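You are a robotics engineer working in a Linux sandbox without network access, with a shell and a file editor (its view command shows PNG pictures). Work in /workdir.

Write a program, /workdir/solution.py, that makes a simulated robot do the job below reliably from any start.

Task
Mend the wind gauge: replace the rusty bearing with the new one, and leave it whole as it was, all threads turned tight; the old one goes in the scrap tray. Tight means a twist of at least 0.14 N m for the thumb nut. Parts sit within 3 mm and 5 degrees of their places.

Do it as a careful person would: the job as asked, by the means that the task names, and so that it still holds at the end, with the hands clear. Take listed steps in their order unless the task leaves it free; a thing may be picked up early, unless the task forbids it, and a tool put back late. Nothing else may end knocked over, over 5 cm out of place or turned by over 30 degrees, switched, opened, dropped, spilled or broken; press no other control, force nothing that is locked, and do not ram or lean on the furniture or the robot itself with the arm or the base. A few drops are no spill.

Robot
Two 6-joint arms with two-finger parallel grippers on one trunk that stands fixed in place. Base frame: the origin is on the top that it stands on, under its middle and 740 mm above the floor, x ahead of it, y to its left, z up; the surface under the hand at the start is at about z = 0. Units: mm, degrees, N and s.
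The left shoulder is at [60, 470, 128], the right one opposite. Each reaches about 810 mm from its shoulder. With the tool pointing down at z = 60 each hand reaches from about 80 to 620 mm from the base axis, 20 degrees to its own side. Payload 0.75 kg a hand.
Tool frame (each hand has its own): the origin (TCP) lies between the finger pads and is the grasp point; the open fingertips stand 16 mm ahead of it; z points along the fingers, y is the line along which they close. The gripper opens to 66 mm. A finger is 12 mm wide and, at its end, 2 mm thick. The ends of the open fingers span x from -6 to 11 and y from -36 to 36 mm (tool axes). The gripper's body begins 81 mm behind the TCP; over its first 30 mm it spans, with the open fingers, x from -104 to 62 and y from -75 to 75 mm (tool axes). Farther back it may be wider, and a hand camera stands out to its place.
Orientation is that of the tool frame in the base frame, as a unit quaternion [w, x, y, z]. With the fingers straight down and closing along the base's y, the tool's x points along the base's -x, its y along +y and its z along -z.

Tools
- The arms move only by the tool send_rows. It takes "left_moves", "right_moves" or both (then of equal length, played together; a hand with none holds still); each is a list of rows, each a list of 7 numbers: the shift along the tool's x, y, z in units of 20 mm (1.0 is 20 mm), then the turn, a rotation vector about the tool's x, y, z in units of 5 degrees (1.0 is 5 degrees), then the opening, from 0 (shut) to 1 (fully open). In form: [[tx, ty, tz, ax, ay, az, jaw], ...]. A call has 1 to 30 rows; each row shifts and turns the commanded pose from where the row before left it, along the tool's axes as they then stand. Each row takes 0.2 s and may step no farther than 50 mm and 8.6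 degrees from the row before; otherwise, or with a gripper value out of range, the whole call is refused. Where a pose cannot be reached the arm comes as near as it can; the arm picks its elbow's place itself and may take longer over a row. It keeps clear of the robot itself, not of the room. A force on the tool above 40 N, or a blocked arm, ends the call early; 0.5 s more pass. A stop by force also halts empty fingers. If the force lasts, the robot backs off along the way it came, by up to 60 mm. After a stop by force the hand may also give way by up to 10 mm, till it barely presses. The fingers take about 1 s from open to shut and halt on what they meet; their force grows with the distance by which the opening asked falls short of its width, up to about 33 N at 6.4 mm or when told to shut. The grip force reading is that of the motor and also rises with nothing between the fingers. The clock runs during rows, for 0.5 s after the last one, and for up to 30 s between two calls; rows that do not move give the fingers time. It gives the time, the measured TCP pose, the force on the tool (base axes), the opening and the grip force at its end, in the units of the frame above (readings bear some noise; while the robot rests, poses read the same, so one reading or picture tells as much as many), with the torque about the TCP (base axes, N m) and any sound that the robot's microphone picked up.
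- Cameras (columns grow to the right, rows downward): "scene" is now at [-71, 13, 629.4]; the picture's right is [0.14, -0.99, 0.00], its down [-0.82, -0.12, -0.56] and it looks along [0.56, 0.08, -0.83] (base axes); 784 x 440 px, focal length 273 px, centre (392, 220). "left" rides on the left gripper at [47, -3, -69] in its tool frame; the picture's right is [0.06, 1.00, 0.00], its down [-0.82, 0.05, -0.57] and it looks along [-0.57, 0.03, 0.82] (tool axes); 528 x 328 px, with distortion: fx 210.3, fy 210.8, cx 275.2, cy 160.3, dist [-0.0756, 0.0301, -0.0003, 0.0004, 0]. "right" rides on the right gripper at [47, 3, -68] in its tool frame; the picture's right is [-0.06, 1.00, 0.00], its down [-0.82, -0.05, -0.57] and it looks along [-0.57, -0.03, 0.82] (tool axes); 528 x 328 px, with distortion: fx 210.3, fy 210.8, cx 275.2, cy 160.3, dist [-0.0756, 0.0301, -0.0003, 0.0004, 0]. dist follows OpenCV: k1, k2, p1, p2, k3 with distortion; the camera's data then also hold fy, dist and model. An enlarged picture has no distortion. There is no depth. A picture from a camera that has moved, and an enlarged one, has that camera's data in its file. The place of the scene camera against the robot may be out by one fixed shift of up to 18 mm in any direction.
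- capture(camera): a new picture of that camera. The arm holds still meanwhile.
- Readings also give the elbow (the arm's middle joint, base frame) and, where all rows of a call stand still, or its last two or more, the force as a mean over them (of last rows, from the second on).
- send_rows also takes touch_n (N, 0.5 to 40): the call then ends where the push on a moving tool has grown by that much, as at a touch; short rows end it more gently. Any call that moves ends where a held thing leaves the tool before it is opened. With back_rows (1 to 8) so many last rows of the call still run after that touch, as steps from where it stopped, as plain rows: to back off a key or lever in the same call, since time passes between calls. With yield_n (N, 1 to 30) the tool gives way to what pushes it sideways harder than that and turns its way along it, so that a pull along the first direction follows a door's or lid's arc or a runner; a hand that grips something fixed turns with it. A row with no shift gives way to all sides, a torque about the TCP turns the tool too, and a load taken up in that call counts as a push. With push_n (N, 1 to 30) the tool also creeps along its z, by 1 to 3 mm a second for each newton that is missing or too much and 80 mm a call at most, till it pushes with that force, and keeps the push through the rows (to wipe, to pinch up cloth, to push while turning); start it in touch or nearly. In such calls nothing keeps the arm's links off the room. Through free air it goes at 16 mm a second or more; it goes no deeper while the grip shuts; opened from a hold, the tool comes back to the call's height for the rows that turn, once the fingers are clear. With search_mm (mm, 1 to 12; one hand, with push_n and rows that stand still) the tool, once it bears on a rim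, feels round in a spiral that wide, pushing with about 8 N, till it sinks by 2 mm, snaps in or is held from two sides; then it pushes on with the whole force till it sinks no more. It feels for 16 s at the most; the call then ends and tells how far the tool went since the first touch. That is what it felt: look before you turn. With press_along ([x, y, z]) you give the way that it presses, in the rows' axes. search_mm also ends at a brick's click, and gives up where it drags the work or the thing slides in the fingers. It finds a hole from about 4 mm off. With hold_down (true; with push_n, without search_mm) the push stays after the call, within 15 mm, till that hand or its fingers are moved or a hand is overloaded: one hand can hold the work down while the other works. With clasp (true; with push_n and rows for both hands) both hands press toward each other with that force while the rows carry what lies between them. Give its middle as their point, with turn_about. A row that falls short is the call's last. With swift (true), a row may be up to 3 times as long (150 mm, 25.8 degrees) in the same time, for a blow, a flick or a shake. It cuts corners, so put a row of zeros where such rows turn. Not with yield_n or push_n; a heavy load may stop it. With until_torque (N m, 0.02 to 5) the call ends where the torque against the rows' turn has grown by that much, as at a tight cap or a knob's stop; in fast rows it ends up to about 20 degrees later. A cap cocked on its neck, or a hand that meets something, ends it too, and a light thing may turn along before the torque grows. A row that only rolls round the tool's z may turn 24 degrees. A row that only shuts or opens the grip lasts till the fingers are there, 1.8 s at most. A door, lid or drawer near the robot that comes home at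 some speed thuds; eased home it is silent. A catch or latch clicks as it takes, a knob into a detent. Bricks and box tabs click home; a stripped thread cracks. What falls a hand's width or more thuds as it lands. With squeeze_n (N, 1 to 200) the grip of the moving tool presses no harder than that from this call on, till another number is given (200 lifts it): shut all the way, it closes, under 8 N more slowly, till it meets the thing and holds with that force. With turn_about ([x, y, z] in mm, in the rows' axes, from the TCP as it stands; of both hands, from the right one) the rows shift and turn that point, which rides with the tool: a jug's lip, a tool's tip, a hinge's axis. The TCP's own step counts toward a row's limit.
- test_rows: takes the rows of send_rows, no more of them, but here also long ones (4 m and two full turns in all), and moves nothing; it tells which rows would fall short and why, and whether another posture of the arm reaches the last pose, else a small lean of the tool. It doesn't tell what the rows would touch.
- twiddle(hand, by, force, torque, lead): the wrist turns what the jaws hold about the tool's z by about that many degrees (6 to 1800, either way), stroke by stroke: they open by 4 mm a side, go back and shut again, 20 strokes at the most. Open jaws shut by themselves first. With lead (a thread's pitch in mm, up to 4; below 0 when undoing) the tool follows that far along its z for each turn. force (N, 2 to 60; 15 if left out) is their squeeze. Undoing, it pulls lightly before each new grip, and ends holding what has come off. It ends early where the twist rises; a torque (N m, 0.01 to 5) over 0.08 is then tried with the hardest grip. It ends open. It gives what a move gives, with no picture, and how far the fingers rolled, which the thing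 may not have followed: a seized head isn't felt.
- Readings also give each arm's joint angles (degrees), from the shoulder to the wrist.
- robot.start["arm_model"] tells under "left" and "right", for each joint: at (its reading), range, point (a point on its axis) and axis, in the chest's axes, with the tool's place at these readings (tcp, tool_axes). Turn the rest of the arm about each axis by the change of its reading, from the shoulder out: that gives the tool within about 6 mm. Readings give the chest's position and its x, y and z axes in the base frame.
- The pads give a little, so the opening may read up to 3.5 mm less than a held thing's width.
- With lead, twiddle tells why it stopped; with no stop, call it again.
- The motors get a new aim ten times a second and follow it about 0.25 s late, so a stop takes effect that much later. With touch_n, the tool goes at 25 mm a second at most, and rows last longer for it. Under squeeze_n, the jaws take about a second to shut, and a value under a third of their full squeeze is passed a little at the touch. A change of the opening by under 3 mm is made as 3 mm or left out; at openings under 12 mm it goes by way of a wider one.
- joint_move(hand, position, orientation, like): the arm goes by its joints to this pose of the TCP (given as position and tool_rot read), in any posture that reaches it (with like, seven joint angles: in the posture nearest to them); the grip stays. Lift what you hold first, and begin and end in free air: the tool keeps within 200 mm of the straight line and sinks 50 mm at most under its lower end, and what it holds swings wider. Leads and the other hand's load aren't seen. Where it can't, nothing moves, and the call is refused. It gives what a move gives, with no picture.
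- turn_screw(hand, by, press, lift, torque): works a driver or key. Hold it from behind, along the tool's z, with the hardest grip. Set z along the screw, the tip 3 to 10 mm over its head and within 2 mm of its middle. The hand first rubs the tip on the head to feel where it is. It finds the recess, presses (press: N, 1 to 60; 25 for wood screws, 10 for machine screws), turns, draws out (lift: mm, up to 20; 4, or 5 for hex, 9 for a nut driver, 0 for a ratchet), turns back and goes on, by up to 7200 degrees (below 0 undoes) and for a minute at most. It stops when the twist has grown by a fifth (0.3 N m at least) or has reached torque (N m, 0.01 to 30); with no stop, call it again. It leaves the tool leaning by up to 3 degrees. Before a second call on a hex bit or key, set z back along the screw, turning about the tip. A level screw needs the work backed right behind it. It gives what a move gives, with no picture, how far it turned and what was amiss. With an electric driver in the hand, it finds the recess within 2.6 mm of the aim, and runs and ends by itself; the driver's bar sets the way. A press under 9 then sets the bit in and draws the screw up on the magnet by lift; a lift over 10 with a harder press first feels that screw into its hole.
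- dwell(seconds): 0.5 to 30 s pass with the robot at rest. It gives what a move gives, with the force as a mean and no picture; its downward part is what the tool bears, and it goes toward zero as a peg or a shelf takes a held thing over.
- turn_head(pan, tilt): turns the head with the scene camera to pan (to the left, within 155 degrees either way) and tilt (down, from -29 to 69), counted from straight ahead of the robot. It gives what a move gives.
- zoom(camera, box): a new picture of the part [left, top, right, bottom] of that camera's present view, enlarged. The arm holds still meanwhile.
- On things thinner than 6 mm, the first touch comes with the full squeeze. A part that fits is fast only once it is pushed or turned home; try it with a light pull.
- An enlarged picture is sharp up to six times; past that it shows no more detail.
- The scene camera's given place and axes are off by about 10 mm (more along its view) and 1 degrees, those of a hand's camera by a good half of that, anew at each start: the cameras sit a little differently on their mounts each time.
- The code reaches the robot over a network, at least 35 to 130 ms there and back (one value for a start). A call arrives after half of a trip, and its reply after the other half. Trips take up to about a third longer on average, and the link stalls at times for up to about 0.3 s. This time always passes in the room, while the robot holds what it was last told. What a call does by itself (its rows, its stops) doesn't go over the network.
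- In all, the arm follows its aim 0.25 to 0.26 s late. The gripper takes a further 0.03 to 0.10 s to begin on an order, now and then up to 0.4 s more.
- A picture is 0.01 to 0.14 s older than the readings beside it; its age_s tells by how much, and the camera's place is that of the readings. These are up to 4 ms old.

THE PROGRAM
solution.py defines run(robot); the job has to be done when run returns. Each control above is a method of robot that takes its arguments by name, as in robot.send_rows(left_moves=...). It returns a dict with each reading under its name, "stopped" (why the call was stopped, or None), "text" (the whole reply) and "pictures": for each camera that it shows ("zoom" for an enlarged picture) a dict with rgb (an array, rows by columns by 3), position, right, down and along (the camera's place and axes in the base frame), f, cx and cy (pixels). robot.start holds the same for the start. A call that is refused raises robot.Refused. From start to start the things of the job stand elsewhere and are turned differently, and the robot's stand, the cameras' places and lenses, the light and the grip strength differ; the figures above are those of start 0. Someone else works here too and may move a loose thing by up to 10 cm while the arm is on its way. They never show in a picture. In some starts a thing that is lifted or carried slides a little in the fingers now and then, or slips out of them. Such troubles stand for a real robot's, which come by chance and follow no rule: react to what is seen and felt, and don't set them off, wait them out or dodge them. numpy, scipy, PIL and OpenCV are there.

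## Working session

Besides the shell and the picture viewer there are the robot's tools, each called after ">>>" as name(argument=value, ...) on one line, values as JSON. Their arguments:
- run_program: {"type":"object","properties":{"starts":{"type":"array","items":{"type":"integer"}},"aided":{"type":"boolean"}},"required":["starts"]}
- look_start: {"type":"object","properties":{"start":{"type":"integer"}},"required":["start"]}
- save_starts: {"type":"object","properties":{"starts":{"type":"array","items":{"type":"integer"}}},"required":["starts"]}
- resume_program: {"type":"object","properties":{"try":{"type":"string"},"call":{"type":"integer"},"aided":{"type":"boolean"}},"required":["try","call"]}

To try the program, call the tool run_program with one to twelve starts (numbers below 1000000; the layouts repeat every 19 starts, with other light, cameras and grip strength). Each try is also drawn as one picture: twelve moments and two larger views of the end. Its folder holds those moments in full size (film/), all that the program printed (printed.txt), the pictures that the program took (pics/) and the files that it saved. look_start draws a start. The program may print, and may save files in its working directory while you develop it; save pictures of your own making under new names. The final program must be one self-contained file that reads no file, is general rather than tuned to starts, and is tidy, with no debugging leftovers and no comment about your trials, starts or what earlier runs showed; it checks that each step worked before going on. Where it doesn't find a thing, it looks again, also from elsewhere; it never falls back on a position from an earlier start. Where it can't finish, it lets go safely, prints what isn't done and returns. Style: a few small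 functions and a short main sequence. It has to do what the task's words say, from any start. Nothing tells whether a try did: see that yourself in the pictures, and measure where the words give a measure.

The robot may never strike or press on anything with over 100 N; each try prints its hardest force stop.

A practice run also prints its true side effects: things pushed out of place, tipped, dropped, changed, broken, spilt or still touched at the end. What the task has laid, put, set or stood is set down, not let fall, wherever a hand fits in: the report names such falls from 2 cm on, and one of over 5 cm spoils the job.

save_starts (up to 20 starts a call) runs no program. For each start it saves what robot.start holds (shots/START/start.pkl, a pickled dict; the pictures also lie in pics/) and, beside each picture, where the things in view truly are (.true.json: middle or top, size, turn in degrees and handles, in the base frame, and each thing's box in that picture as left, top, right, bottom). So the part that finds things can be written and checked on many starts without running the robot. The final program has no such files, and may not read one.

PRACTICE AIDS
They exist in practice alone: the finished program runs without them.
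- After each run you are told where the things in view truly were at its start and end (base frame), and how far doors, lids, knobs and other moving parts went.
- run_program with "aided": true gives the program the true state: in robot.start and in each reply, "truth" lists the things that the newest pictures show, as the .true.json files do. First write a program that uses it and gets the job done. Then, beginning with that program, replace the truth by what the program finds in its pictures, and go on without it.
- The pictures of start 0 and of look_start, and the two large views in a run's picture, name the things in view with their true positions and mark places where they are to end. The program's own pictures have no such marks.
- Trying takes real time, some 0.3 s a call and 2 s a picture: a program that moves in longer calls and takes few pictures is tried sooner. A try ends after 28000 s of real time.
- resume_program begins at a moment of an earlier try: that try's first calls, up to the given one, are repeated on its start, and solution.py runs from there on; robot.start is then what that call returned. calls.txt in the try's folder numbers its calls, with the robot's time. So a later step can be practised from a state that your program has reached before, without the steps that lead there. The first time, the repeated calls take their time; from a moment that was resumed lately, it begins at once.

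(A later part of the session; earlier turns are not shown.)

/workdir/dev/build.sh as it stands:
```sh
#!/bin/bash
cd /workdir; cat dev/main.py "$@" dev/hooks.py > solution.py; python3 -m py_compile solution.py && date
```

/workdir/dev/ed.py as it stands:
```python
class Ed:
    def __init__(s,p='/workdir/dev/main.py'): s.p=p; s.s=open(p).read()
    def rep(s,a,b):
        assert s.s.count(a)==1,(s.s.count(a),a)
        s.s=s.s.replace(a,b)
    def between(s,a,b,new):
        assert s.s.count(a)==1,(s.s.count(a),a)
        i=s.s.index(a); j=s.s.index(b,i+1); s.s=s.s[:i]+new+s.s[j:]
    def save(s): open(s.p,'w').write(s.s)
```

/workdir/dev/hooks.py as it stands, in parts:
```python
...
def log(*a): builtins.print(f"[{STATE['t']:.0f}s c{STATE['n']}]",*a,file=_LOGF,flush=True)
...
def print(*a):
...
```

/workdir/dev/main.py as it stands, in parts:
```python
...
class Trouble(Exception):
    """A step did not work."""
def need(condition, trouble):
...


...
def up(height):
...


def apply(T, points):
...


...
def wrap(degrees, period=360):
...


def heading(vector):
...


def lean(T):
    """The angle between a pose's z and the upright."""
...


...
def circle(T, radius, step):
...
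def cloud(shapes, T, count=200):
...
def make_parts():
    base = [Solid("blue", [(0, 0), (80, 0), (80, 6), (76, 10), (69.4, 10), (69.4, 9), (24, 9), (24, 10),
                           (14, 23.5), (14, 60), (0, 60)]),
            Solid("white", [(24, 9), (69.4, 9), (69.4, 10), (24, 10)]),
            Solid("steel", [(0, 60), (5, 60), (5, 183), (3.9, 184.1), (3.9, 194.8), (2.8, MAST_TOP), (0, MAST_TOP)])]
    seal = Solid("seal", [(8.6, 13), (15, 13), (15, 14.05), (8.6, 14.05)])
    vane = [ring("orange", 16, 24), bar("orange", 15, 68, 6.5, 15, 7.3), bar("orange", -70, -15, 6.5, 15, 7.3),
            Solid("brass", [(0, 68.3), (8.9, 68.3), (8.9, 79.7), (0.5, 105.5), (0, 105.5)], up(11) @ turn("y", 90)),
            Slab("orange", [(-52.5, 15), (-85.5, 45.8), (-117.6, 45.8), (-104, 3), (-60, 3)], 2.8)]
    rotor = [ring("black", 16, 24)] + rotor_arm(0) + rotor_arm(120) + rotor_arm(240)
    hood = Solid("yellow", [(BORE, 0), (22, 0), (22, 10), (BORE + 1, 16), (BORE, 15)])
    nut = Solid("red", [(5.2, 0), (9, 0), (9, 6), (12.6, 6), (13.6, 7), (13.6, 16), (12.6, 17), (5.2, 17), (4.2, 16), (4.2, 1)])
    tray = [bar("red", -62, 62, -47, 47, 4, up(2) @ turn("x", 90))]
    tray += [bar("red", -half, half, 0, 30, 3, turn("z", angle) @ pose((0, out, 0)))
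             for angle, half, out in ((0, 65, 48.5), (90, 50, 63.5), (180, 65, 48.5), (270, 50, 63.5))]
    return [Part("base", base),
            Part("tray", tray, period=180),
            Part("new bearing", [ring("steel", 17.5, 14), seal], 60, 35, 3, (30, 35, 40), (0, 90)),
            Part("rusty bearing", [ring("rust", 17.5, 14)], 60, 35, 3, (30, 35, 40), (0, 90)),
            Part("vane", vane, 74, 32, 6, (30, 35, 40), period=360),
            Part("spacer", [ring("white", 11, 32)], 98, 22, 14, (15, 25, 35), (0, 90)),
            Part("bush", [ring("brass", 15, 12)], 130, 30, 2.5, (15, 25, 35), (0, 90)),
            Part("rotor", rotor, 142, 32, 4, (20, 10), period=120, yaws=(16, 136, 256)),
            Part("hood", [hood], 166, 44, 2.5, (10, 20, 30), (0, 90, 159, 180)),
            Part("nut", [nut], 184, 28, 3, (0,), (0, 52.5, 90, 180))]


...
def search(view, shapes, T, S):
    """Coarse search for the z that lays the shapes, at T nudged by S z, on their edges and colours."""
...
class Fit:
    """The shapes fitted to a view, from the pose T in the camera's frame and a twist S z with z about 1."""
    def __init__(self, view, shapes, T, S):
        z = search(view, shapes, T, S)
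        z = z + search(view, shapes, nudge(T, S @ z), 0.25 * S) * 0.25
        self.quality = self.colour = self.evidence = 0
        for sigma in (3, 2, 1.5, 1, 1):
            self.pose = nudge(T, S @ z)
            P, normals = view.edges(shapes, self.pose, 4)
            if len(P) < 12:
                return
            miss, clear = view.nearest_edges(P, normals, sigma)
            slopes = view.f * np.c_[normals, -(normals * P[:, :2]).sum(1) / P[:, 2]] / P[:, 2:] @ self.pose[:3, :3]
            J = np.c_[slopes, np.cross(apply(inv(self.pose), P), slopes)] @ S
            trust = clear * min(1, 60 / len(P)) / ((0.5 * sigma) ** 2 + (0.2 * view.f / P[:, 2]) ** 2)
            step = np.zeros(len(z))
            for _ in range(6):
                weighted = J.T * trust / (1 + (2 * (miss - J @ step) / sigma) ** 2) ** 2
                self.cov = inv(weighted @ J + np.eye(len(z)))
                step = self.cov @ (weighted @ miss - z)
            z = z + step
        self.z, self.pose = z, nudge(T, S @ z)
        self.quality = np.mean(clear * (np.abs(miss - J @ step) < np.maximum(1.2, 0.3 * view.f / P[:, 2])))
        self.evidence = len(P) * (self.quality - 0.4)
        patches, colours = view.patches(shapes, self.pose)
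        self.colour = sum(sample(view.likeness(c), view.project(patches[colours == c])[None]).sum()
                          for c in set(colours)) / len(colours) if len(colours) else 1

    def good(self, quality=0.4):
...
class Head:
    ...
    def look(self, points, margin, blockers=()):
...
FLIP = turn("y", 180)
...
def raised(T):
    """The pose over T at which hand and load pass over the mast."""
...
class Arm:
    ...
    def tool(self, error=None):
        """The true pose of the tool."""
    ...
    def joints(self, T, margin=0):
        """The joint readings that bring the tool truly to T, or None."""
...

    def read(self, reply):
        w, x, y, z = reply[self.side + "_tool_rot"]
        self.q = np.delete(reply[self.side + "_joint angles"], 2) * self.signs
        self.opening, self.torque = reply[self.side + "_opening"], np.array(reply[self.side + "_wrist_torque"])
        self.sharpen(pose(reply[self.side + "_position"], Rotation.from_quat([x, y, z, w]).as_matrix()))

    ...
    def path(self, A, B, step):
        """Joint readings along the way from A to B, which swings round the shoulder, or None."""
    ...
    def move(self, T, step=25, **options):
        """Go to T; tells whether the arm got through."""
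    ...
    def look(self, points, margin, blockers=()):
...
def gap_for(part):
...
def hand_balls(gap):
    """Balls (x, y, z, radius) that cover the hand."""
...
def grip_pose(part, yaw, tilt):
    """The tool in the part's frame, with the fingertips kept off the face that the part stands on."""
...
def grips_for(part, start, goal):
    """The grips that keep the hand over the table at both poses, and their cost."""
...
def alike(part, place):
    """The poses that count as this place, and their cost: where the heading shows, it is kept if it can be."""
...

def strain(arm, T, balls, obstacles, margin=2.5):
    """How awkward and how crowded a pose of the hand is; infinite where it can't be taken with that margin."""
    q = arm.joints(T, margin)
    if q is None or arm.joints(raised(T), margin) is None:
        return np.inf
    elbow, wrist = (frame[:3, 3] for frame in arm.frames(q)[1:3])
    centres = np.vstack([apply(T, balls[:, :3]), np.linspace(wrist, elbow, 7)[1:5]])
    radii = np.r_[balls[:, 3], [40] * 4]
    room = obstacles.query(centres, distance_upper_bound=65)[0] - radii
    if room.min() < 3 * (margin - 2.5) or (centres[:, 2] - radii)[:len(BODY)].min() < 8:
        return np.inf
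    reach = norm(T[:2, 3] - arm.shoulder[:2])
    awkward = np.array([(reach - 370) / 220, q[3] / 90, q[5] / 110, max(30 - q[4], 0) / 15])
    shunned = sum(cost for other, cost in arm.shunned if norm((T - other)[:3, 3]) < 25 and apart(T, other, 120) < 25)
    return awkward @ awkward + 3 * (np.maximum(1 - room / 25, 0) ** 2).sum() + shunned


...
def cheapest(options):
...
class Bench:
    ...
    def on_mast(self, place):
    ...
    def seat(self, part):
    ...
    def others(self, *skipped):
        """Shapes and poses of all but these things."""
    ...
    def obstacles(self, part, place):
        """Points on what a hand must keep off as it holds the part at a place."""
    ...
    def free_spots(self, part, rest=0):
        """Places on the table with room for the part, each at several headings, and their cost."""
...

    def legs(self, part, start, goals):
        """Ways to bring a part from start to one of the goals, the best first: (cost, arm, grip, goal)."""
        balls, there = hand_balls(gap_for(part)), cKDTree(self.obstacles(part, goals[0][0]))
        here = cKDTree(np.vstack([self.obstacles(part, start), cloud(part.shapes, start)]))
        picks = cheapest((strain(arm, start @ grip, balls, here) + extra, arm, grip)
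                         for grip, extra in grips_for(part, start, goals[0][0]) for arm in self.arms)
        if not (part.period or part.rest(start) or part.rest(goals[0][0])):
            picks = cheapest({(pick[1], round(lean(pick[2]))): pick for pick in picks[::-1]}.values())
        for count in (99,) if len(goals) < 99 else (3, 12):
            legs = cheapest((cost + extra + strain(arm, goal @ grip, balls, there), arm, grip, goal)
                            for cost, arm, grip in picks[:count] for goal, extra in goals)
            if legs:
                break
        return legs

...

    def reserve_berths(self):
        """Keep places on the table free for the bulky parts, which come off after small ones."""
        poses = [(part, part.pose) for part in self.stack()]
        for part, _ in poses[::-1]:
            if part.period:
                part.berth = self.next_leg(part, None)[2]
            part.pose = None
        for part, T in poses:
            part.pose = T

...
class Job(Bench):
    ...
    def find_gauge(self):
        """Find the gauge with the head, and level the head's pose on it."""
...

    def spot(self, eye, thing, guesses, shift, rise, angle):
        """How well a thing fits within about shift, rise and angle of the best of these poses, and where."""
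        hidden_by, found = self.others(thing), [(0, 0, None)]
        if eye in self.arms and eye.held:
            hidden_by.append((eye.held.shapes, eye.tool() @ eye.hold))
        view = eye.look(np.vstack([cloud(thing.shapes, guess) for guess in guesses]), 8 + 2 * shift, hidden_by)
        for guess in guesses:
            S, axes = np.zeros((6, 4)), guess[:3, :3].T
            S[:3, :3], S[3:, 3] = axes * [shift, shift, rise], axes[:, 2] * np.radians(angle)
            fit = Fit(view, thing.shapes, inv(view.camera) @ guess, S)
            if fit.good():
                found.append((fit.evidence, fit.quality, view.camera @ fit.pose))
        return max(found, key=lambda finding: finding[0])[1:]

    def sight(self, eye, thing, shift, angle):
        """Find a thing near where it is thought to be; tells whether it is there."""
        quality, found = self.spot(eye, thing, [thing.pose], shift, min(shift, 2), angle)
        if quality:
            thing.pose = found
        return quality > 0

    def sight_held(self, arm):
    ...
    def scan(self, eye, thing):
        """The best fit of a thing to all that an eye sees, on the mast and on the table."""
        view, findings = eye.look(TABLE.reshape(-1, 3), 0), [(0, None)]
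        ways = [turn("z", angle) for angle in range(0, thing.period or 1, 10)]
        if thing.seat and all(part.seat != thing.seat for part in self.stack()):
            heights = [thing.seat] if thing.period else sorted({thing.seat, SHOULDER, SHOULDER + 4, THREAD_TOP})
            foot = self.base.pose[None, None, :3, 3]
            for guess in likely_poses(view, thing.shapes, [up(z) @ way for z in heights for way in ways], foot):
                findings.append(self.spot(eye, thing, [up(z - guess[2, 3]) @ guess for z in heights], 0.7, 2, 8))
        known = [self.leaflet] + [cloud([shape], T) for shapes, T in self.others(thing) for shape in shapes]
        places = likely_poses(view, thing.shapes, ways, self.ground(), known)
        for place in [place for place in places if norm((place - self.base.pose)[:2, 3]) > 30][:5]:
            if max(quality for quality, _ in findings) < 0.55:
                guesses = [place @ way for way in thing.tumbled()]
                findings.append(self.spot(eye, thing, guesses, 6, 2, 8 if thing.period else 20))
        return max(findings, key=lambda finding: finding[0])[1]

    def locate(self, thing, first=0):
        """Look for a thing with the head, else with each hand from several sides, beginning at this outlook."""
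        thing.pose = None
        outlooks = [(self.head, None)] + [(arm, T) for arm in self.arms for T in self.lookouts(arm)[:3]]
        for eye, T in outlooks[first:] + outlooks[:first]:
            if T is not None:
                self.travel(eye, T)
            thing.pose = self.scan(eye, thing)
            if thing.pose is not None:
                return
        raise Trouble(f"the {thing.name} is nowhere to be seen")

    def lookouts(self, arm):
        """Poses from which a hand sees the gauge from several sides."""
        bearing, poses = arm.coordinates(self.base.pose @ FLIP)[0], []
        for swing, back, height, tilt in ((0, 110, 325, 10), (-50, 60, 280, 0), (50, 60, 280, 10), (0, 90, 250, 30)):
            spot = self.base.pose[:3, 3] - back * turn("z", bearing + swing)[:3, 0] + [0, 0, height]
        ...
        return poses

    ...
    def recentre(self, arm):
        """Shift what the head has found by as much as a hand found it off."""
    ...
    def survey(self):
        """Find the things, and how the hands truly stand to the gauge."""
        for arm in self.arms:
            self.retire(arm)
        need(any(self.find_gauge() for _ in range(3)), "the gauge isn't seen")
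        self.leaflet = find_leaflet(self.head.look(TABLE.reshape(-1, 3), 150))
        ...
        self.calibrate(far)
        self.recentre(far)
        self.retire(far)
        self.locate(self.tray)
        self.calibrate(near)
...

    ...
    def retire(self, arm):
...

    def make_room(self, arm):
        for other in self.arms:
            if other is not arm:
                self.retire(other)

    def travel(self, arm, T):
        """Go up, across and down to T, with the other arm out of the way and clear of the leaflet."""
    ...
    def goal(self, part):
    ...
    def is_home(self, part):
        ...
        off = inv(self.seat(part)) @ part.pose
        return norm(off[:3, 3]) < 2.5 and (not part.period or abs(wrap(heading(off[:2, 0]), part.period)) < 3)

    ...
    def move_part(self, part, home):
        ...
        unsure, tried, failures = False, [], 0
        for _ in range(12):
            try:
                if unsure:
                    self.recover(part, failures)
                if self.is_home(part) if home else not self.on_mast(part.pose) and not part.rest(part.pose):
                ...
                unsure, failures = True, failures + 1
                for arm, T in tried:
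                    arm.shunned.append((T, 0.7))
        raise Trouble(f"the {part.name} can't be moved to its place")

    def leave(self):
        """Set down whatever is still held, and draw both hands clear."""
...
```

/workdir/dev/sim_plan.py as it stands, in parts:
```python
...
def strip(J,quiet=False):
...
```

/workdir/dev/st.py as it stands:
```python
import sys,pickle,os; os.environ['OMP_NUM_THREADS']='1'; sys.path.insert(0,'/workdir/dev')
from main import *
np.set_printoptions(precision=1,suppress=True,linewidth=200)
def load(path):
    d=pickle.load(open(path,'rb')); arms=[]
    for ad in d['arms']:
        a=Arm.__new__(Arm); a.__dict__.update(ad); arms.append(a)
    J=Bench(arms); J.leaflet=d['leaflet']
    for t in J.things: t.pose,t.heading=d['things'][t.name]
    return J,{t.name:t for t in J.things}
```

```bash
cd /workdir && cat > dev/t22.py <<'EOF'
from tools import *
import glob,re,collections
rows=collections.defaultdict(list)
for run in sorted(glob.glob('/workdir/runs/02[2356]_*')):
    L=open(run+'/log.txt').read().split('\n')
    for i,l in enumerate(L):
        m=re.search(r'> grasp (\w+) (.*)',l)
        if not m: continue
        j=i-1; ms=[]
        while 'move' in L[j] and 'miss' in L[j]:
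            ms.append(np.array(re.search(r'miss \[(.*?)\]',L[j]).group(1).split(),float)); j-=1
        if 'fit' not in L[j] or not ms: continue
        ms=ms[::-1]; rows[m.group(2).strip()].append((ms[0][2],ms[1][2] if len(ms)>1 else 0,norm(ms[0][:2]),norm(ms[-1][:2]),len(ms)))
        if ms[0][2]>4: print(run[-13:],l[:40],np.array(ms)[:,2])
for k,v in rows.items():
    v=np.array(v); print(k,len(v),'z1',np.percentile(v[:,0],[50,95,100]),'z2',np.percentile(v[:,1],[50,95,100]),'xy1',np.percentile(v[:,2],[50,95,100]),'xy last',np.percentile(v[:,3],[50,95,100]))
P={p.name:p for p in make_parts()}; r=P['rotor']
pts=cloud(r.shapes[1:],np.eye(4),3000); tree=cKDTree(pts)
def fing(gap):
    out=[]
    for back in np.arange(0,45,1.):
        for x in np.linspace(-2.6-0.332*back,7.6+0.196*back,8):
            for y in np.linspace(0,1.55+0.44*back,4): out+= [(x,s*(gap/2+y),16-back) for s in(1,-1)]
    return np.array(out)
for gap in (56,50,44,32):
  for tilt in (10,20):
    print(gap,tilt,[(y,round(min(tree.query(apply(up(h)@grip_pose(r,y,tilt),fing(gap)))[0].min() for h in (0,8,16)),1)) for y in range(0,30,4)])
EOF
cd dev && python3 t22.py 2>&1 | sed 's/np.float64//g'
```

```text
s/022_start40 [410s c271] > grasp right rusty bearing [ 4.08  1.85 -0.55 -1.1 ]
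s/023_start50 [400s c256] > grasp right rusty bearing [4.72 0.74 0.18]
s/023_start60 [714s c503] > grasp left bush [4.22 0.31]
026_start2002 [746s c472] > grasp left rotor [ 8.19  8.12  8.39  8.09  7.99 -3.54]
026_start2004 [274s c166] > grasp right rotor [ 7.81  7.34  7.01  6.81 -7.7  -7.18]
hood 81 z1 [0.17 2.17 3.45] z2 [0.   0.94 2.35] xy1 [0.94 2.27 3.58] xy last [0.58 2.21 2.98]
rotor 83 z1 [0.35 1.91 8.19] z2 [0.   1.5  8.12] xy1 [0.97 2.22 3.68] xy last [0.61 2.02 3.95]
bush 84 z1 [0.14 1.33 4.22] z2 [0.   1.15 2.94] xy1 [1.02 2.06 2.83] xy last [0.56 1.46 3.02]
spacer 79 z1 [0.28 1.47 2.48] z2 [0.   1.86 3.21] xy1 [1.08 2.32 3.22] xy last [0.55 1.64 2.91]
vane 88 z1 [0.37 2.48 3.29] z2 [0.   1.56 2.42] xy1 [0.91 2.07 3.6 ] xy last [0.65 0.92 2.68]
rusty bearing 43 z1 [0.68 3.08 4.72] z2 [-0.78  1.04  1.85] xy1 [1.44 2.41 3.77] xy last [0.59 1.48 2.55]
new bearing 47 z1 [0.27 1.69 3.08] z2 [0.   1.61 2.44] xy1 [0.89 2.15 2.99] xy last [0.6  1.19 3.16]
nut 42 z1 [0.17 0.98 2.33] z2 [0.   1.05 3.18] xy1 [1.09 1.63 2.05] xy last [0.75 3.14 3.67]
56 10 [(0, (0.1)), (4, (0.2)), (8, (0.2)), (12, (0.2)), (16, (0.1)), (20, (0.1)), (24, (0.0)), (28, (0.1))]
56 20 [(0, (0.1)), (4, (0.2)), (8, (0.2)), (12, (0.3)), (16, (0.1)), (20, (0.1)), (24, (0.0)), (28, (0.1))]
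50 10 [(0, (0.1)), (4, (0.2)), (8, (0.2)), (12, (0.1)), (16, (0.0)), (20, (0.1)), (24, (0.1)), (28, (0.1))]
50 20 [(0, (0.0)), (4, (0.2)), (8, (0.2)), (12, (0.3)), (16, (0.2)), (20, (0.1)), (24, (0.2)), (28, (0.1))]
44 10 [(0, (0.1)), (4, (0.1)), (8, (0.1)), (12, (0.1)), (16, (0.1)), (20, (0.1)), (24, (0.1)), (28, (0.0))]
44 20 [(0, (0.1)), (4, (0.1)), (8, (0.1)), (12, (0.1)), (16, (0.1)), (20, (0.1)), (24, (0.1)), (28, (0.1))]
32 10 [(0, (0.1)), (4, (0.1)), (8, (0.1)), (12, (0.1)), (16, (0.0)), (20, (0.1)), (24, (0.1)), (28, (0.0))]
32 20 [(0, (0.1)), (4, (0.1)), (8, (0.1)), (12, (0.0)), (16, (0.1)), (20, (0.1)), (24, (0.1)), (28, (0.1))]
```

```bash
cd /workdir && cat > dev/t23.py <<'EOF'
from tools import *
P={p.name:p for p in make_parts()}; r=P['rotor']
pts=cloud(r.shapes[1:],np.eye(4),3000); tree=cKDTree(pts)
def fing(gap):
    out=[]
    for back in np.arange(0,45,1.):
        for x in np.linspace(-2.6-0.332*back,7.6+0.196*back,8):
            for y in np.linspace(0,1.55+0.44*back,4): out+= [(x,s*(gap/2+y),16-back) for s in(1,-1)]
    return np.array(out)
F=apply(grip_pose(r,16,10),fing(56)); d,i=tree.query(F); print(F[d.argmin()],pts[i[d.argmin()]]); print(grip_pose(r,16,10))
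im=np.full((600,600,3),255,np.uint8)
for p in pts: cv2.circle(im,(int(300+3*p[0]),int(300-3*p[1])),1,(0,0,0),-1)
for p in F: cv2.circle(im,(int(300+3*p[0]),int(300-3*p[1])),1,(0,0,255) if p[2]<24 else (255,0,0),-1) if p[2]<42 else 0
cv2.circle(im,(300,300),48,(0,200,0),1)
import glob
L=open('/workdir/runs/026_start2002/log.txt').read()
a=cv2.imread('/workdir/runs/026_start2002/fit131.jpg'); b=cv2.imread('/workdir/runs/026_start2002/fit137.jpg')
f=lambda a:cv2.resize(a,(480,300))
cv2.imwrite('/workdir/pics/m.png',np.hstack([im,np.vstack([f(a),f(b)])]))
EOF
cd dev && python3 t23.py
```

```text
[-20.55  29.5   19.93] [-20.52  29.55  19.93]
[[-0.95 -0.28  0.17 -0.65]
 [-0.27  0.96  0.05 -0.19]
 [-0.17  0.   -0.98 20.84]
 [ 0.    0.    0.    1.  ]]
```

View /workdir/pics/m.png

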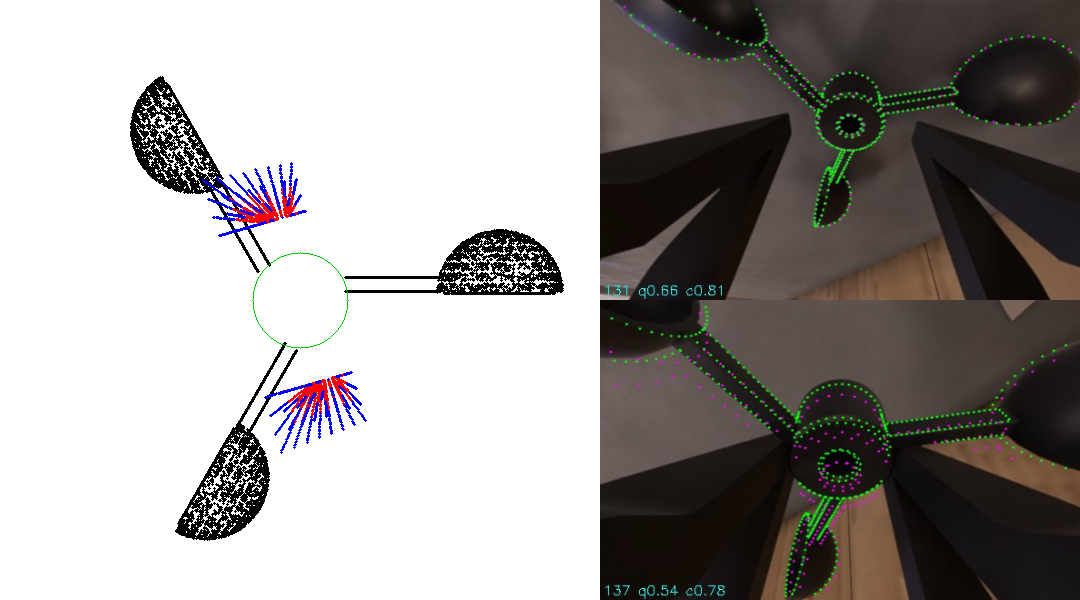

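```bash
cd /workdir && cat > dev/t24.py <<'EOF'
from tools import *
import glob,re
P={p.name:p for p in make_parts()}; r=P['rotor']; rows=[]
for run in sorted(glob.glob('/workdir/runs/02[356]_*')):
    d=pickle.load(open(run+'/trace.pkl','rb')); F=d['fits']; L=open(run+'/log.txt').read().split('\n')
    for i,l in enumerate(L):
        m=re.search(r'> grasp (\w+) rotor',l)
        if not m: continue
        tilt=[re.search(r'tilt (\d+)',x).group(1) for x in L[:i] if 'plan' in x][-1]
        ks=[]
        for x in L[i+1:i+9]:
            if 'fit' in x: ks.append(int(re.search(r'fit(\d+)',x).group(1)))
            if 'hold' in x: o=float(re.search(r' o ([\d.]+)',x).group(1)); break
        if not ks: continue
        f=max((F[k] for k in ks),key=lambda f:f['q']); H=f['arms'][m.group(1)][2]@f['pose']
        G=inv(H); tip=apply(G,(2.5,0,16)); yaw=wrap(heading(-G[:2,0])-16,120)+16
        s=tip[:2]@[np.cos(np.radians(yaw)),np.sin(np.radians(yaw))]
        rows.append((int(tilt),s,tip[2],yaw,lean(G@FLIP),o))
rows=np.array(rows)
for t in (10,20):
    R=rows[rows[:,0]==t]; print(t,len(R)); print(np.percentile(R[:,1:],[0,10,50,90,100],axis=0))
    G=grip_pose(r,0,t); print('nominal tip',apply(G,(2.5,0,16)))
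EOF
cd dev && python3 t24.py
```

```text
10 71
[[-388.65    0.11   -0.41    7.61   28.4 ]
 [  -2.79    4.06   15.04    8.23   28.8 ]
 [  -2.02    5.39   17.17   10.13   29.  ]
 [   4.27    6.62   17.65   10.88   30.8 ]
 [   5.76  563.87   21.62   65.     31.2 ]]
nominal tip [-0.36  0.    4.65]
20 0Traceback (most recent call last):
  File "/workdir/dev/t24.py", line 21, in <module>
    R=rows[rows[:,0]==t]; print(t,len(R)); print(np.percentile(R[:,1:],[0,10,50,90,100],axis=0))
                                                 ~~~~~~~~~~~~~^^^^^^^^^^^^^^^^^^^^^^^^^^^^^^^^^
    return _quantile_unchecked(
        a, q, axis, out, overwrite_input, method, keepdims, weights)
    return _ureduce(a,
                    func=_quantile_ureduce_func,
    ...<5 lines>...
                    overwrite_input=overwrite_input,
                    method=method)
    r = func(a, **kwargs)
    result = _quantile(arr,
                       quantiles=q,
    ...<2 lines>...
                       out=out,
                       weights=wgt)
    slices_having_nans = np.isnan(arr[-1, ...])
                                  ~~~^^^^^^^^^
IndexError: index -1 is out of bounds for axis 0 with size 0
```

```bash
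cd /workdir && sed -i 's/^rows=np.array(rows)/rows=np.array(rows); print(np.array2string(rows[np.argsort(rows[:,1])][1::2,1:],max_line_width=60,precision=1).replace("\\n"," ")); sys.exit()/' dev/t24.py && cd dev && python3 t24.py; cd ..; grep -B14 -A6 "c166\] > grasp" runs/026_start2004/log.txt | cut -c1-150; python3 - <<'EOF'
import pickle
d=pickle.load(open('/workdir/runs/026_start2004/trace.pkl','rb'))
for n,m,k,r in d['trace']:
    if 159<=n<=169:
        print(n,m,[(t['centre'],t['yaw'],t['tilt']) for t in r.get('truth') or [] if t['name']=='cup rotor' and 'centre' in t], r.get('right_opening'))
EOF
```

```text
[[-4.   4.8  9.5 10.9 29.1]  [-3.4  4.6 14.9 10.8 29. ]  [-2.9  4.2 13.8  9.1 29.2]  [-2.8  4.4 16.1 10.9 28.8]  [-2.7  3.8 17.3 10.2 28.9]  [-2.7  4.4 17.8 10.3 28.9]  [-2.7  3.9 17.1 10.  28.8]  [-2.6  5.3 18.  10.3 28.8]  [-2.6  4.1 17.1 10.7 28.9]  [-2.5 23.4 21.6 13.7 28.4]  [-2.5  6.  17.3 10.6 28.9]  [-2.5  5.1 17.5 10.7 28.7]  [-2.5  4.7 17.3 11.  28.9]  [-2.3  5.8 17.6 10.8 28.9]  [-2.3  5.5 17.  10.6 29.1]  [-2.2  5.2 16.8  9.6 29.1]  [-2.1  5.8 17.  10.  28.9]  [-2.   4.4 17.   8.5 29.2]  [-2.   5.8 17.4  9.8 28.9]  [-1.9  5.7 17.7  9.8 29. ]  [-1.9  5.8 17.5  8.9 28.9]  [-1.8  5.8 17.5  8.1 29. ]  [-1.8  6.3 17.1  8.8 28.8]  [-1.8  5.9 17.5  8.4 29.2]  [-1.7  5.8 17.5  7.6 28.8]  [-1.7  6.6 17.2  8.9 28.9]  [-1.7  6.3 17.1  8.1 29.2]  [-1.6  6.1 16.9  8.2 29.2]  [-1.5  6.6 17.3  8.4 28.8]  [ 3.3  6.6 15.1  9.4 30.9]  [ 3.4  7.2 15.4 10.1 31.2]  [ 4.3  5.3 16.  10.4 30.9]  [ 4.6  4.9 16.2  9.9 30.9]  [ 4.8  5.4 16.4 10.7 30.8]  [ 5.4  8.4 11.3 11.3 30.8]]
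[257s c153] ==== rotor aside
[257s c155] plan right tilt 10 [327.5  -34.01 143.21] -> [ 440. -360.    0.] shunned 0 rest 0->0 cpu 1.4
[257s c155] > reach_for right rotor
[261s c156]   move r [ 72.1 367.4 230.   -3.2  11.2  -0. ] miss [-2.07  0.74  0.27] 0.2deg F [-0.7  0.  -4.4] o56.6 
[264s c157]   move r [ 58.5 510.8 230.  -12.7  10.    0. ] miss [ 0.18  1.16 -2.51] 0.2deg F [ -7.9 -11.6  -6.2] o56.6 
[265s c158]   move r [ 58.5 510.8 214.  -12.7  10.    0. ] miss [ 0.47  1.26 -2.21] 0.3deg F [ 7.6 12.8  4.7] o56.6 
[265s c159]   fit41 blue+white+steel+rust+orange+b q=0.78 c=0.74 d=[ 0.38 -0.24  0.25  0.01 -0.05 -0.01] |z|=0.2
[265s c160]   fit42 black q=0.77 c=0.76 d=[-0.95 -0.14 -0.79  0.   -0.    0.02] |z|=1.8
[270s c161]   move r [ 58.5 509.9 163.3 -12.7  10.    0. ] miss [-0.91 -0.19  7.81] 0.8deg F [4.9 8.6 6.3] o56.6 
[270s c162]   move r [ 58.5 509.9 163.3 -12.7  10.    0. ] miss [-0.67  0.57  7.34] 1.1deg F [ 1.6  1.1 11.9] o57.0 
[271s c163]   move r [ 58.5 509.9 163.3 -12.7  10.    0. ] miss [-1.13 -0.11  7.01] 0.8deg F [-1.4 -2.1 11.2] o57.0 
[272s c164]   move r [ 58.5 509.9 163.3 -12.7  10.    0. ] miss [-1.05 -0.01  6.81] 1.0deg F [-2.6 -2.1 14.5] o57.0 
[273s c165]   move r [ 58.5 509.9 163.3 -12.7  10.    0. ] miss [ 0.65 -0.73 -7.7 ] 1.1deg F [-3.6 -3.2  0.7] o56.6 
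[274s c166]   move r [ 58.5 509.9 163.3 -12.7  10.    0. ] miss [ 2.54 -0.2  -7.18] 0.7deg F [ 3.1  5.3 -2. ] o56.6 
[274s c166] > grasp right rotor
[276s c167] > lift right
[278s c168]   move r [ 58.3 515.5 230.  -12.5  10.9  -0.2] miss [ 0.19 -0.94 -5.82] 0.9deg F [ -7.8 -11.   -6.1] o30.8 
[278s c169]   fit43 black q=0.64 c=0.79 d=[-3.76 -1.37 -2.51 -0.35 -0.78  0.96] |z|=3.3
[278s c169]   fit44 black q=0.75 c=0.77 d=[-4.43 -1.45 -2.62 -1.18 -0.01  0.83] |z|=1.3
[278s c169] hold True [-5.85 -1.83  4.52 -0.67 -0.43  0.82] o 30.8 truth ([324.0, -57.0, 228.0], -89.0, 2)
[278s c169] > set_down right 
159 zoom [([324.0, -55.0, 162.0], -90.0, 0)] None
160 zoom [([324.0, -55.0, 162.0], -90.0, 0)] None
161 send_rows [([323.0, -55.0, 163.0], -91.0, 3)] 56.6
162 send_rows [([323.0, -55.0, 163.0], -92.0, 3)] 57.0
163 send_rows [([323.0, -55.0, 162.0], -91.0, 3)] 57.0
164 send_rows [([323.0, -55.0, 162.0], -91.0, 3)] 57.0
165 send_rows [([326.0, -56.0, 162.0], -83.0, 0)] 56.6
166 send_rows [([326.0, -56.0, 162.0], -83.0, 0)] 56.6
167 send_rows [([324.0, -56.0, 162.0], -89.0, 2)] 30.8
168 send_rows [([324.0, -57.0, 228.0], -89.0, 2)] 30.8
169 zoom [([324.0, -57.0, 228.0], -89.0, 2)] None
```

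```bash
cd /workdir && python3 - <<'EOF'
import sys
sys.path.insert(0,'dev')
from ed import Ed
e=Ed()
e.rep("yaws=(16, 136, 256))","yaws=(12, 132, 252))")
e.rep('''        for _ in range(6):
            need(self.move(T, step), f"the {self.side} arm was stopped")
            if norm((self.tool()[:3, 3] - T[:3, 3]) * [1, 1, 0.7]) < tolerance:
                break
''','''        for tries in range(6):
            need(self.move(T, step), f"the {self.side} arm was stopped")
            miss = (self.tool() - T)[:3, 3]
            need(miss[2] < 5 or not tries, f"the {self.side} hand has come down on something")
            if norm(miss * [1, 1, 0.7]) < tolerance:
                break
''')
e.rep('''def strain(arm, T, balls, obstacles, margin=2.5):''','''def strain(arm, T, balls, obstacles, margin):''')
e.rep('''    q = arm.joints(T, margin)
    if q is None or arm.joints(raised(T), margin) is None:
        return np.inf
''','''    if not arm.serves(T, margin):
        return np.inf
    q = arm.joints(T)
''')
e.rep('''    return awkward @ awkward + 3 * (np.maximum(1 - room / 25, 0) ** 2).sum() + shunned
''','''    return awkward @ awkward + 3 * (np.maximum(1 - room / 25, 0) ** 2).sum() + shunned + 2 * (not arm.serves(T, 4.5))
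''')
e.rep('''    def read(self, reply):
''','''    def serves(self, T, margin):
        """Tells whether the arm reaches T and the pose over it, with that margin."""
        return self.joints(T, margin) is not None and self.joints(raised(T), margin) is not None

    def read(self, reply):
''')
e.between('    def legs(self, part, start, goals):','    def reserve_berths(self):','''    def legs(self, part, start, goals, margin):
        """Ways to bring a part from start to one of the goals, good ones first: an arm, a grip and a goal."""
        balls, there = hand_balls(gap_for(part)), cKDTree(self.obstacles(part, goals[0][0]))
        here = cKDTree(np.vstack([self.obstacles(part, start), cloud(part.shapes, start)]))
        picks = cheapest((strain(arm, start @ grip, balls, here, margin) + extra, arm, grip)
                         for grip, extra in grips_for(part, start, goals[0][0]) for arm in self.arms)
        if not (part.period or part.rest(start) or part.rest(goals[0][0])):
            picks = cheapest({(pick[1], round(lean(pick[2]))): pick for pick in picks[::-1]}.values())
        batch = 99 if len(goals) < 99 else 3
        for first in range(0, 6 * batch, batch):
            for _, *leg in cheapest((cost + extra + strain(arm, goal @ grip, balls, there, margin), arm, grip, goal)
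                                    for cost, arm, grip in picks[first:first + batch] for goal, extra in goals):
                yield leg

    def routes(self, part, goals, margin):
        """First legs of the ways to one of the goals: straight there, else by a stop on the table."""
        rest, stops = part.rest(part.pose), set()
        for part.pose, _ in alike(part, part.pose)[::4] if rest == 180 else [(part.pose, 0)]:
            yield from self.legs(part, part.pose, goals, margin)
        for arm, grip, stop in self.legs(part, part.pose, self.free_spots(part, rest), margin):
            key = tuple(stop[:2, 2:].round().flat)
            if key not in stops and any(self.legs(part, stop, goals, margin)):
                yield arm, grip, stop
            stops.add(key)

    def next_leg(self, part, goal):
        """The arm, the grip and the place for a part's next move: more upright, aside or toward its goal."""
        rest = part.rest(part.pose)
        if rest or goal is None:
            goals = self.free_spots(part, min(other for other in part.rests if other >= rest - 90))
        else:
            goals = alike(part, goal)
        for margin in (2.5, 1.3):
            for leg in self.routes(part, goals, margin):
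                return leg
        raise Trouble(f"there is no way to move the {part.name}")

''')
e.between('    def spot(self, eye','    def sight(self, eye','''    def spot(self, eye, thing, guesses, shift, rise, angle):
        """How surely a thing lies within about shift, rise and angle of one of these poses, and where."""
        hidden_by, found = self.others(thing), [(0, 0, None)]
        if eye in self.arms and eye.held:
            hidden_by.append((eye.held.shapes, eye.tool() @ eye.hold))
        view = eye.look(np.vstack([cloud(thing.shapes, guess) for guess in guesses]), 8 + 2 * shift, hidden_by)
        for guess in guesses:
            S, axes = np.zeros((6, 4)), guess[:3, :3].T
            S[:3, :3], S[3:, 3] = axes * [shift, shift, rise], axes[:, 2] * np.radians(angle)
            fit = Fit(view, thing.shapes, inv(view.camera) @ guess, S)
            if fit.good():
                sureness = fit.quality * min(fit.colour / 0.4, 1) * (0.7 if thing.rest(guess) else 1)
                found.append((fit.evidence, sureness, view.camera @ fit.pose))
        return max(found, key=lambda finding: finding[0])[1:]

''')
e.rep('''        quality, found = self.spot(eye, thing, [thing.pose], shift, min(shift, 2), angle)
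        if quality:
            thing.pose = found
        return quality > 0
''','''        sureness, found = self.spot(eye, thing, [thing.pose], shift, min(shift, 2), angle)
        if sureness:
            thing.pose = found
        return sureness > 0
''')
e.rep('''        """The best fit of a thing to all that an eye sees, on the mast and on the table."""''','''        """The surest finding of a thing in all that an eye sees, on the mast and on the table."""''')
e.rep("if max(quality for quality, _ in findings) < 0.55:","if max(sureness for sureness, _ in findings) < 0.55:")
e.rep('''        return max(findings, key=lambda finding: finding[0])[1]

''','''        return max(findings, key=lambda finding: finding[0])

''')
e.between('    def locate(self, thing, first=0):','    def lookouts(self, arm):','''    def locate(self, thing, first=0):
        """Look for a thing from this outlook on, till it is surely seen: with the head, then with the hands."""
        thing.pose, findings = None, []
        outlooks = [(self.head, None)] + [(arm, T) for arm in self.arms for T in self.lookouts(arm)[:3]]
        for eye, T in outlooks[first:] + outlooks[:first]:
            self.make_room(eye)
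            if T is not None:
                self.travel(eye, T)
            findings.append(self.scan(eye, thing))
            if findings[-1][0] > 0.45:
                break
        thing.pose = max(findings, key=lambda finding: finding[0])[1]
        need(thing.pose is not None, f"the {thing.name} is nowhere to be seen")

''')
e.rep('''        self.recentre(far)
        self.retire(far)
''','''        self.recentre(far)
''')
e.rep('''    def make_room(self, arm):
        for other in self.arms:
            if other is not arm:
                self.retire(other)
''','''    def make_room(self, user):
        """Tuck away the arms that could be in the way of this arm, or of the head's view."""
        for arm in self.arms:
            if arm is not user:
                self.retire(arm)
''')
e.rep('''        for arm in self.arms:
            self.retire(arm)
        need(any(self.find_gauge()''','''        self.make_room(self.head)
        need(any(self.find_gauge()''')
e.rep("abs(wrap(heading(off[:2, 0]), part.period)) < 3)","abs(wrap(heading(off[:2, 0]), part.period)) < 2.6)")
e.rep('''        for _ in range(12):
            try:
                if unsure:
''','''        for _ in range(18):
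            try:
                if unsure:
''')
e.rep('''                for arm, T in tried:
                    arm.shunned.append((T, 0.7))
''','''                for arm, T in tried:
                    arm.shunned.append((T, 0.7))
            if failures == 12:
                break
''')
e.save()
EOF
cat dev/sim_plan.py | head -60; dev/build.sh
```

```text
import sys,pickle,time,os; os.environ['OMP_NUM_THREADS']='1'; sys.path.insert(0,'/workdir/dev')
from main import *
np.set_printoptions(precision=0,suppress=True,linewidth=200)
L=pickle.load(open('/workdir/dev/layouts.pkl','rb'))
def leafpts(c,yaw):
    u,v=grid(np.linspace(-230,230,30),np.arange(-104,105,8)).reshape(-1,3).T[:2]; return apply(pose([*c[:2],0])@turn('z',yaw),np.c_[u,v,287-2.76*np.abs(v)])
def mk(n):
    class R: pass
    r=R(); r.start=pickle.load(open(f'/workdir/shots/{n}/start.pkl','rb')); J=Bench([Arm(r,s) for s in('left','right')]); l=L[n]
    J.base.pose=pose([*l['G'],0])@turn('z',-90); J.tray.pose=pose([*l['tray'],0])@turn('z',-90)
    for p in J.parts[1:]: p.pose=J.seat(p)
    J.new.pose=pose([*l['b'][:2],0])
    lf=l['leaf'] or dict(centre=[480,500],yaw=-85); J.leaflet=leafpts(lf['centre'],lf['yaw'])
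    return J
def show(J,p,goal,quiet=False):
    t=time.time(); a,g,to=J.next_leg(p,goal); b=hand_balls(gap_for(p)); c1=strain(a,p.pose@g,b,cKDTree(J.obstacles(p,p.pose))); c2=strain(a,to@g,b,cKDTree(J.obstacles(p,to))); T=p.pose@g; U=to@g
    if not quiet: print(f'  {p.name:13s} {a.side[0]} tilt {180-lean(g):.0f} rest {p.rest(p.pose)}>{p.rest(to)} rel {heading(-g[:2,0]):.0f} to',to[:3,3],'q',a.joints(T),a.joints(U),f'cost {c1:.1f} {c2:.1f} {time.time()-t:.1f}s')
    p.pose=to; p.berth=None
    return (not p.rest(to) if goal is None else norm((to-goal)[:3,3])<1),a,g
def strip(J,quiet=False):
    J.reserve_berths()
    for p in J.parts[:1:-1]: show(J,p,None,quiet)
    while not show(J,J.old,J.tray.pose@up(4),quiet)[0]: pass
if __name__=='__main__':
  for n in map(int,sys.argv[1:]):
    J=mk(n); print(n,L[n]['G'],L[n]['b'])
    try:
        strip(J)
        for p in J.parts[:1]+J.parts[2:]:
            while not show(J,p,J.seat(p))[0]: pass
    except Trouble as e: print('  TROUBLE',e)
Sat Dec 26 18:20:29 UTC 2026
```

```bash
cd /workdir/dev && sed -i 's/cKDTree(J.obstacles(p,p.pose)));/cKDTree(J.obstacles(p,p.pose)),1);/; s/cKDTree(J.obstacles(p,to)));/cKDTree(J.obstacles(p,to)),1);/' sim_plan.py && (python3 sim_plan.py 0 1 2 3 4 5 6 7 8 9 > /tmp/a.txt & python3 sim_plan.py 10 11 12 13 14 15 16 17 18 > /tmp/b.txt; wait); cat /tmp/a.txt /tmp/b.txt | grep -c .; grep -h TROUBLE /tmp/a.txt /tmp/b.txt; cat /tmp/a.txt /tmp/b.txt | awk '/^[0-9]/{printf "\n%s: ",$1; next}{for(i=1;i<=NF;i++){if($i=="tilt")s=$(i-1)$(i+1); if($i=="cost")c=$(i+1)+$(i+2)}; printf "%s%s(%.0f) ",substr($1,1,2),s,c}'; cat > t25.py <<'EOF'
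from st import *
import time
J,P=load('/workdir/runs/026_start1023/state541.pkl'); p=P['nut']
for _ in range(3):
    t=time.time(); a,g,to=J.next_leg(p,J.seat(p)); print(a.side,180-lean(g),to[:3,3],time.time()-t); p.pose=to
    if J.on_mast(to): break
EOF
echo; python3 t25.py
```

```text
285

0: nul0(1) hol10(2) rol10(1) bul15(1) spl15(1) val30(2) rur40(12) nel35(5) val30(1) spl15(0) bul15(1) rol10(1) hol10(1) nul0(1) 
1: nul0(1) hol10(2) rol10(1) bul15(1) spl15(1) val30(2) rur30(8) nel30(2) val30(2) spl15(1) bul15(1) rol10(1) hol10(2) nul0(1) 
2: nul0(1) hol10(2) rol10(1) bul15(2) spl15(1) val30(2) rur40(12) nel30(2) val30(2) spl15(1) bul15(2) rol10(1) hol10(2) nul0(1) 
3: nul0(2) hol20(3) rol10(1) bul15(1) spl25(1) val30(2) rur30(8) nel30(2) val30(2) spl25(1) bul15(1) rol10(1) hol20(2) nul0(2) 
4: nul0(1) hol20(2) rol10(2) bul15(1) spl15(0) val30(2) rur30(8) nel30(2) val30(2) spl15(0) bul15(1) rol10(2) hol20(2) nul0(1) 
5: nul0(1) hol10(2) rol10(1) bul15(1) spl15(1) val30(2) rur30(8) nel30(2) val30(2) spl15(1) bul15(1) rol10(1) hol10(2) nul0(1) 
6: nul0(1) hol10(2) rol10(1) bul15(1) spl25(1) val30(2) rur40(12) nel30(1) val30(2) spl25(1) bul15(1) rol10(1) hol10(2) nul0(1) 
7: nul0(1) hor20(2) rol10(1) bul15(1) spl15(1) val30(2) rur30(8) nel30(12) val30(2) spl15(1) bul15(1) rol10(1) hor20(2) nul0(1) 
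8: nul0(2) hol20(2) rol10(1) bul15(1) spl15(1) val30(2) rur30(8) nel30(5) val30(1) spl15(1) bul15(1) rol10(1) hol20(2) nul0(2) 
9: nur0(3) hor10(2) ror10(1) bur15(1) spr15(1) var30(2) rur30(7) nel30(3) var30(2) spr15(1) bur15(1) ror10(1) hor10(1) nur0(3) 
10: nul0(1) hol10(2) rol10(1) bul15(1) spl15(1) val30(2) rur30(8) nel30(1) val30(2) spl15(0) bul15(1) rol10(1) hol10(2) nul0(1) 
11: nul0(2) hol10(2) rol10(1) bul15(1) spl15(1) val30(2) rur30(8) nel30(2) val30(2) spl15(0) bul15(1) rol10(1) hol10(2) nul0(1) 
12: nul0(1) hol20(2) rol10(1) bul15(1) spl15(1) val30(2) rur30(8) nel30(1) val30(2) spl15(1) bul15(1) rol10(1) hol20(2) nul0(1) 
13: nul0(1) hol10(2) rol10(1) bul15(1) spl15(1) val30(2) rur40(12) nel30(7) val30(2) spl15(0) bul15(1) rol10(1) hol10(1) nul0(1) 
14: nul0(1) hol10(2) rol10(1) bul15(1) spl15(1) val30(2) rur30(7) nel30(3) val30(2) spl15(1) bul15(1) rol10(1) hol10(2) nul0(1) 
15: nul0(1) hol10(2) rol10(1) bul15(1) spl15(1) val30(2) rur30(8) nel30(8) val30(2) spl15(1) bul15(1) rol10(1) hol10(2) nul0(1) 
16: nul0(2) hor10(2) rol10(1) bur15(1) spr15(1) var30(2) rur30(8) nel30(2) var30(2) spr15(0) bur15(1) rol10(1) hor10(2) nul0(2) 
17: nul0(1) hol20(2) rol10(2) bul15(1) spl15(1) val30(2) rur30(8) nel30(2) val30(2) spl15(1) bul15(1) rol10(2) hol20(2) nul0(1) 
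18: nul0(2) hol20(2) rol10(1) bul15(1) spl15(1) val30(2) rur30(8) nel30(1) val30(2) spl15(1) bul15(1) rol10(1) hol20(2) nul0(1) 
right 45.0 [350.  60.   0.] 7.918929576873779
left 0.0 [225.9  14.7 184. ] 0.04907822608947754
```

```bash
cd /workdir; dev/build.sh
```

```text
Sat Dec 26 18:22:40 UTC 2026
```

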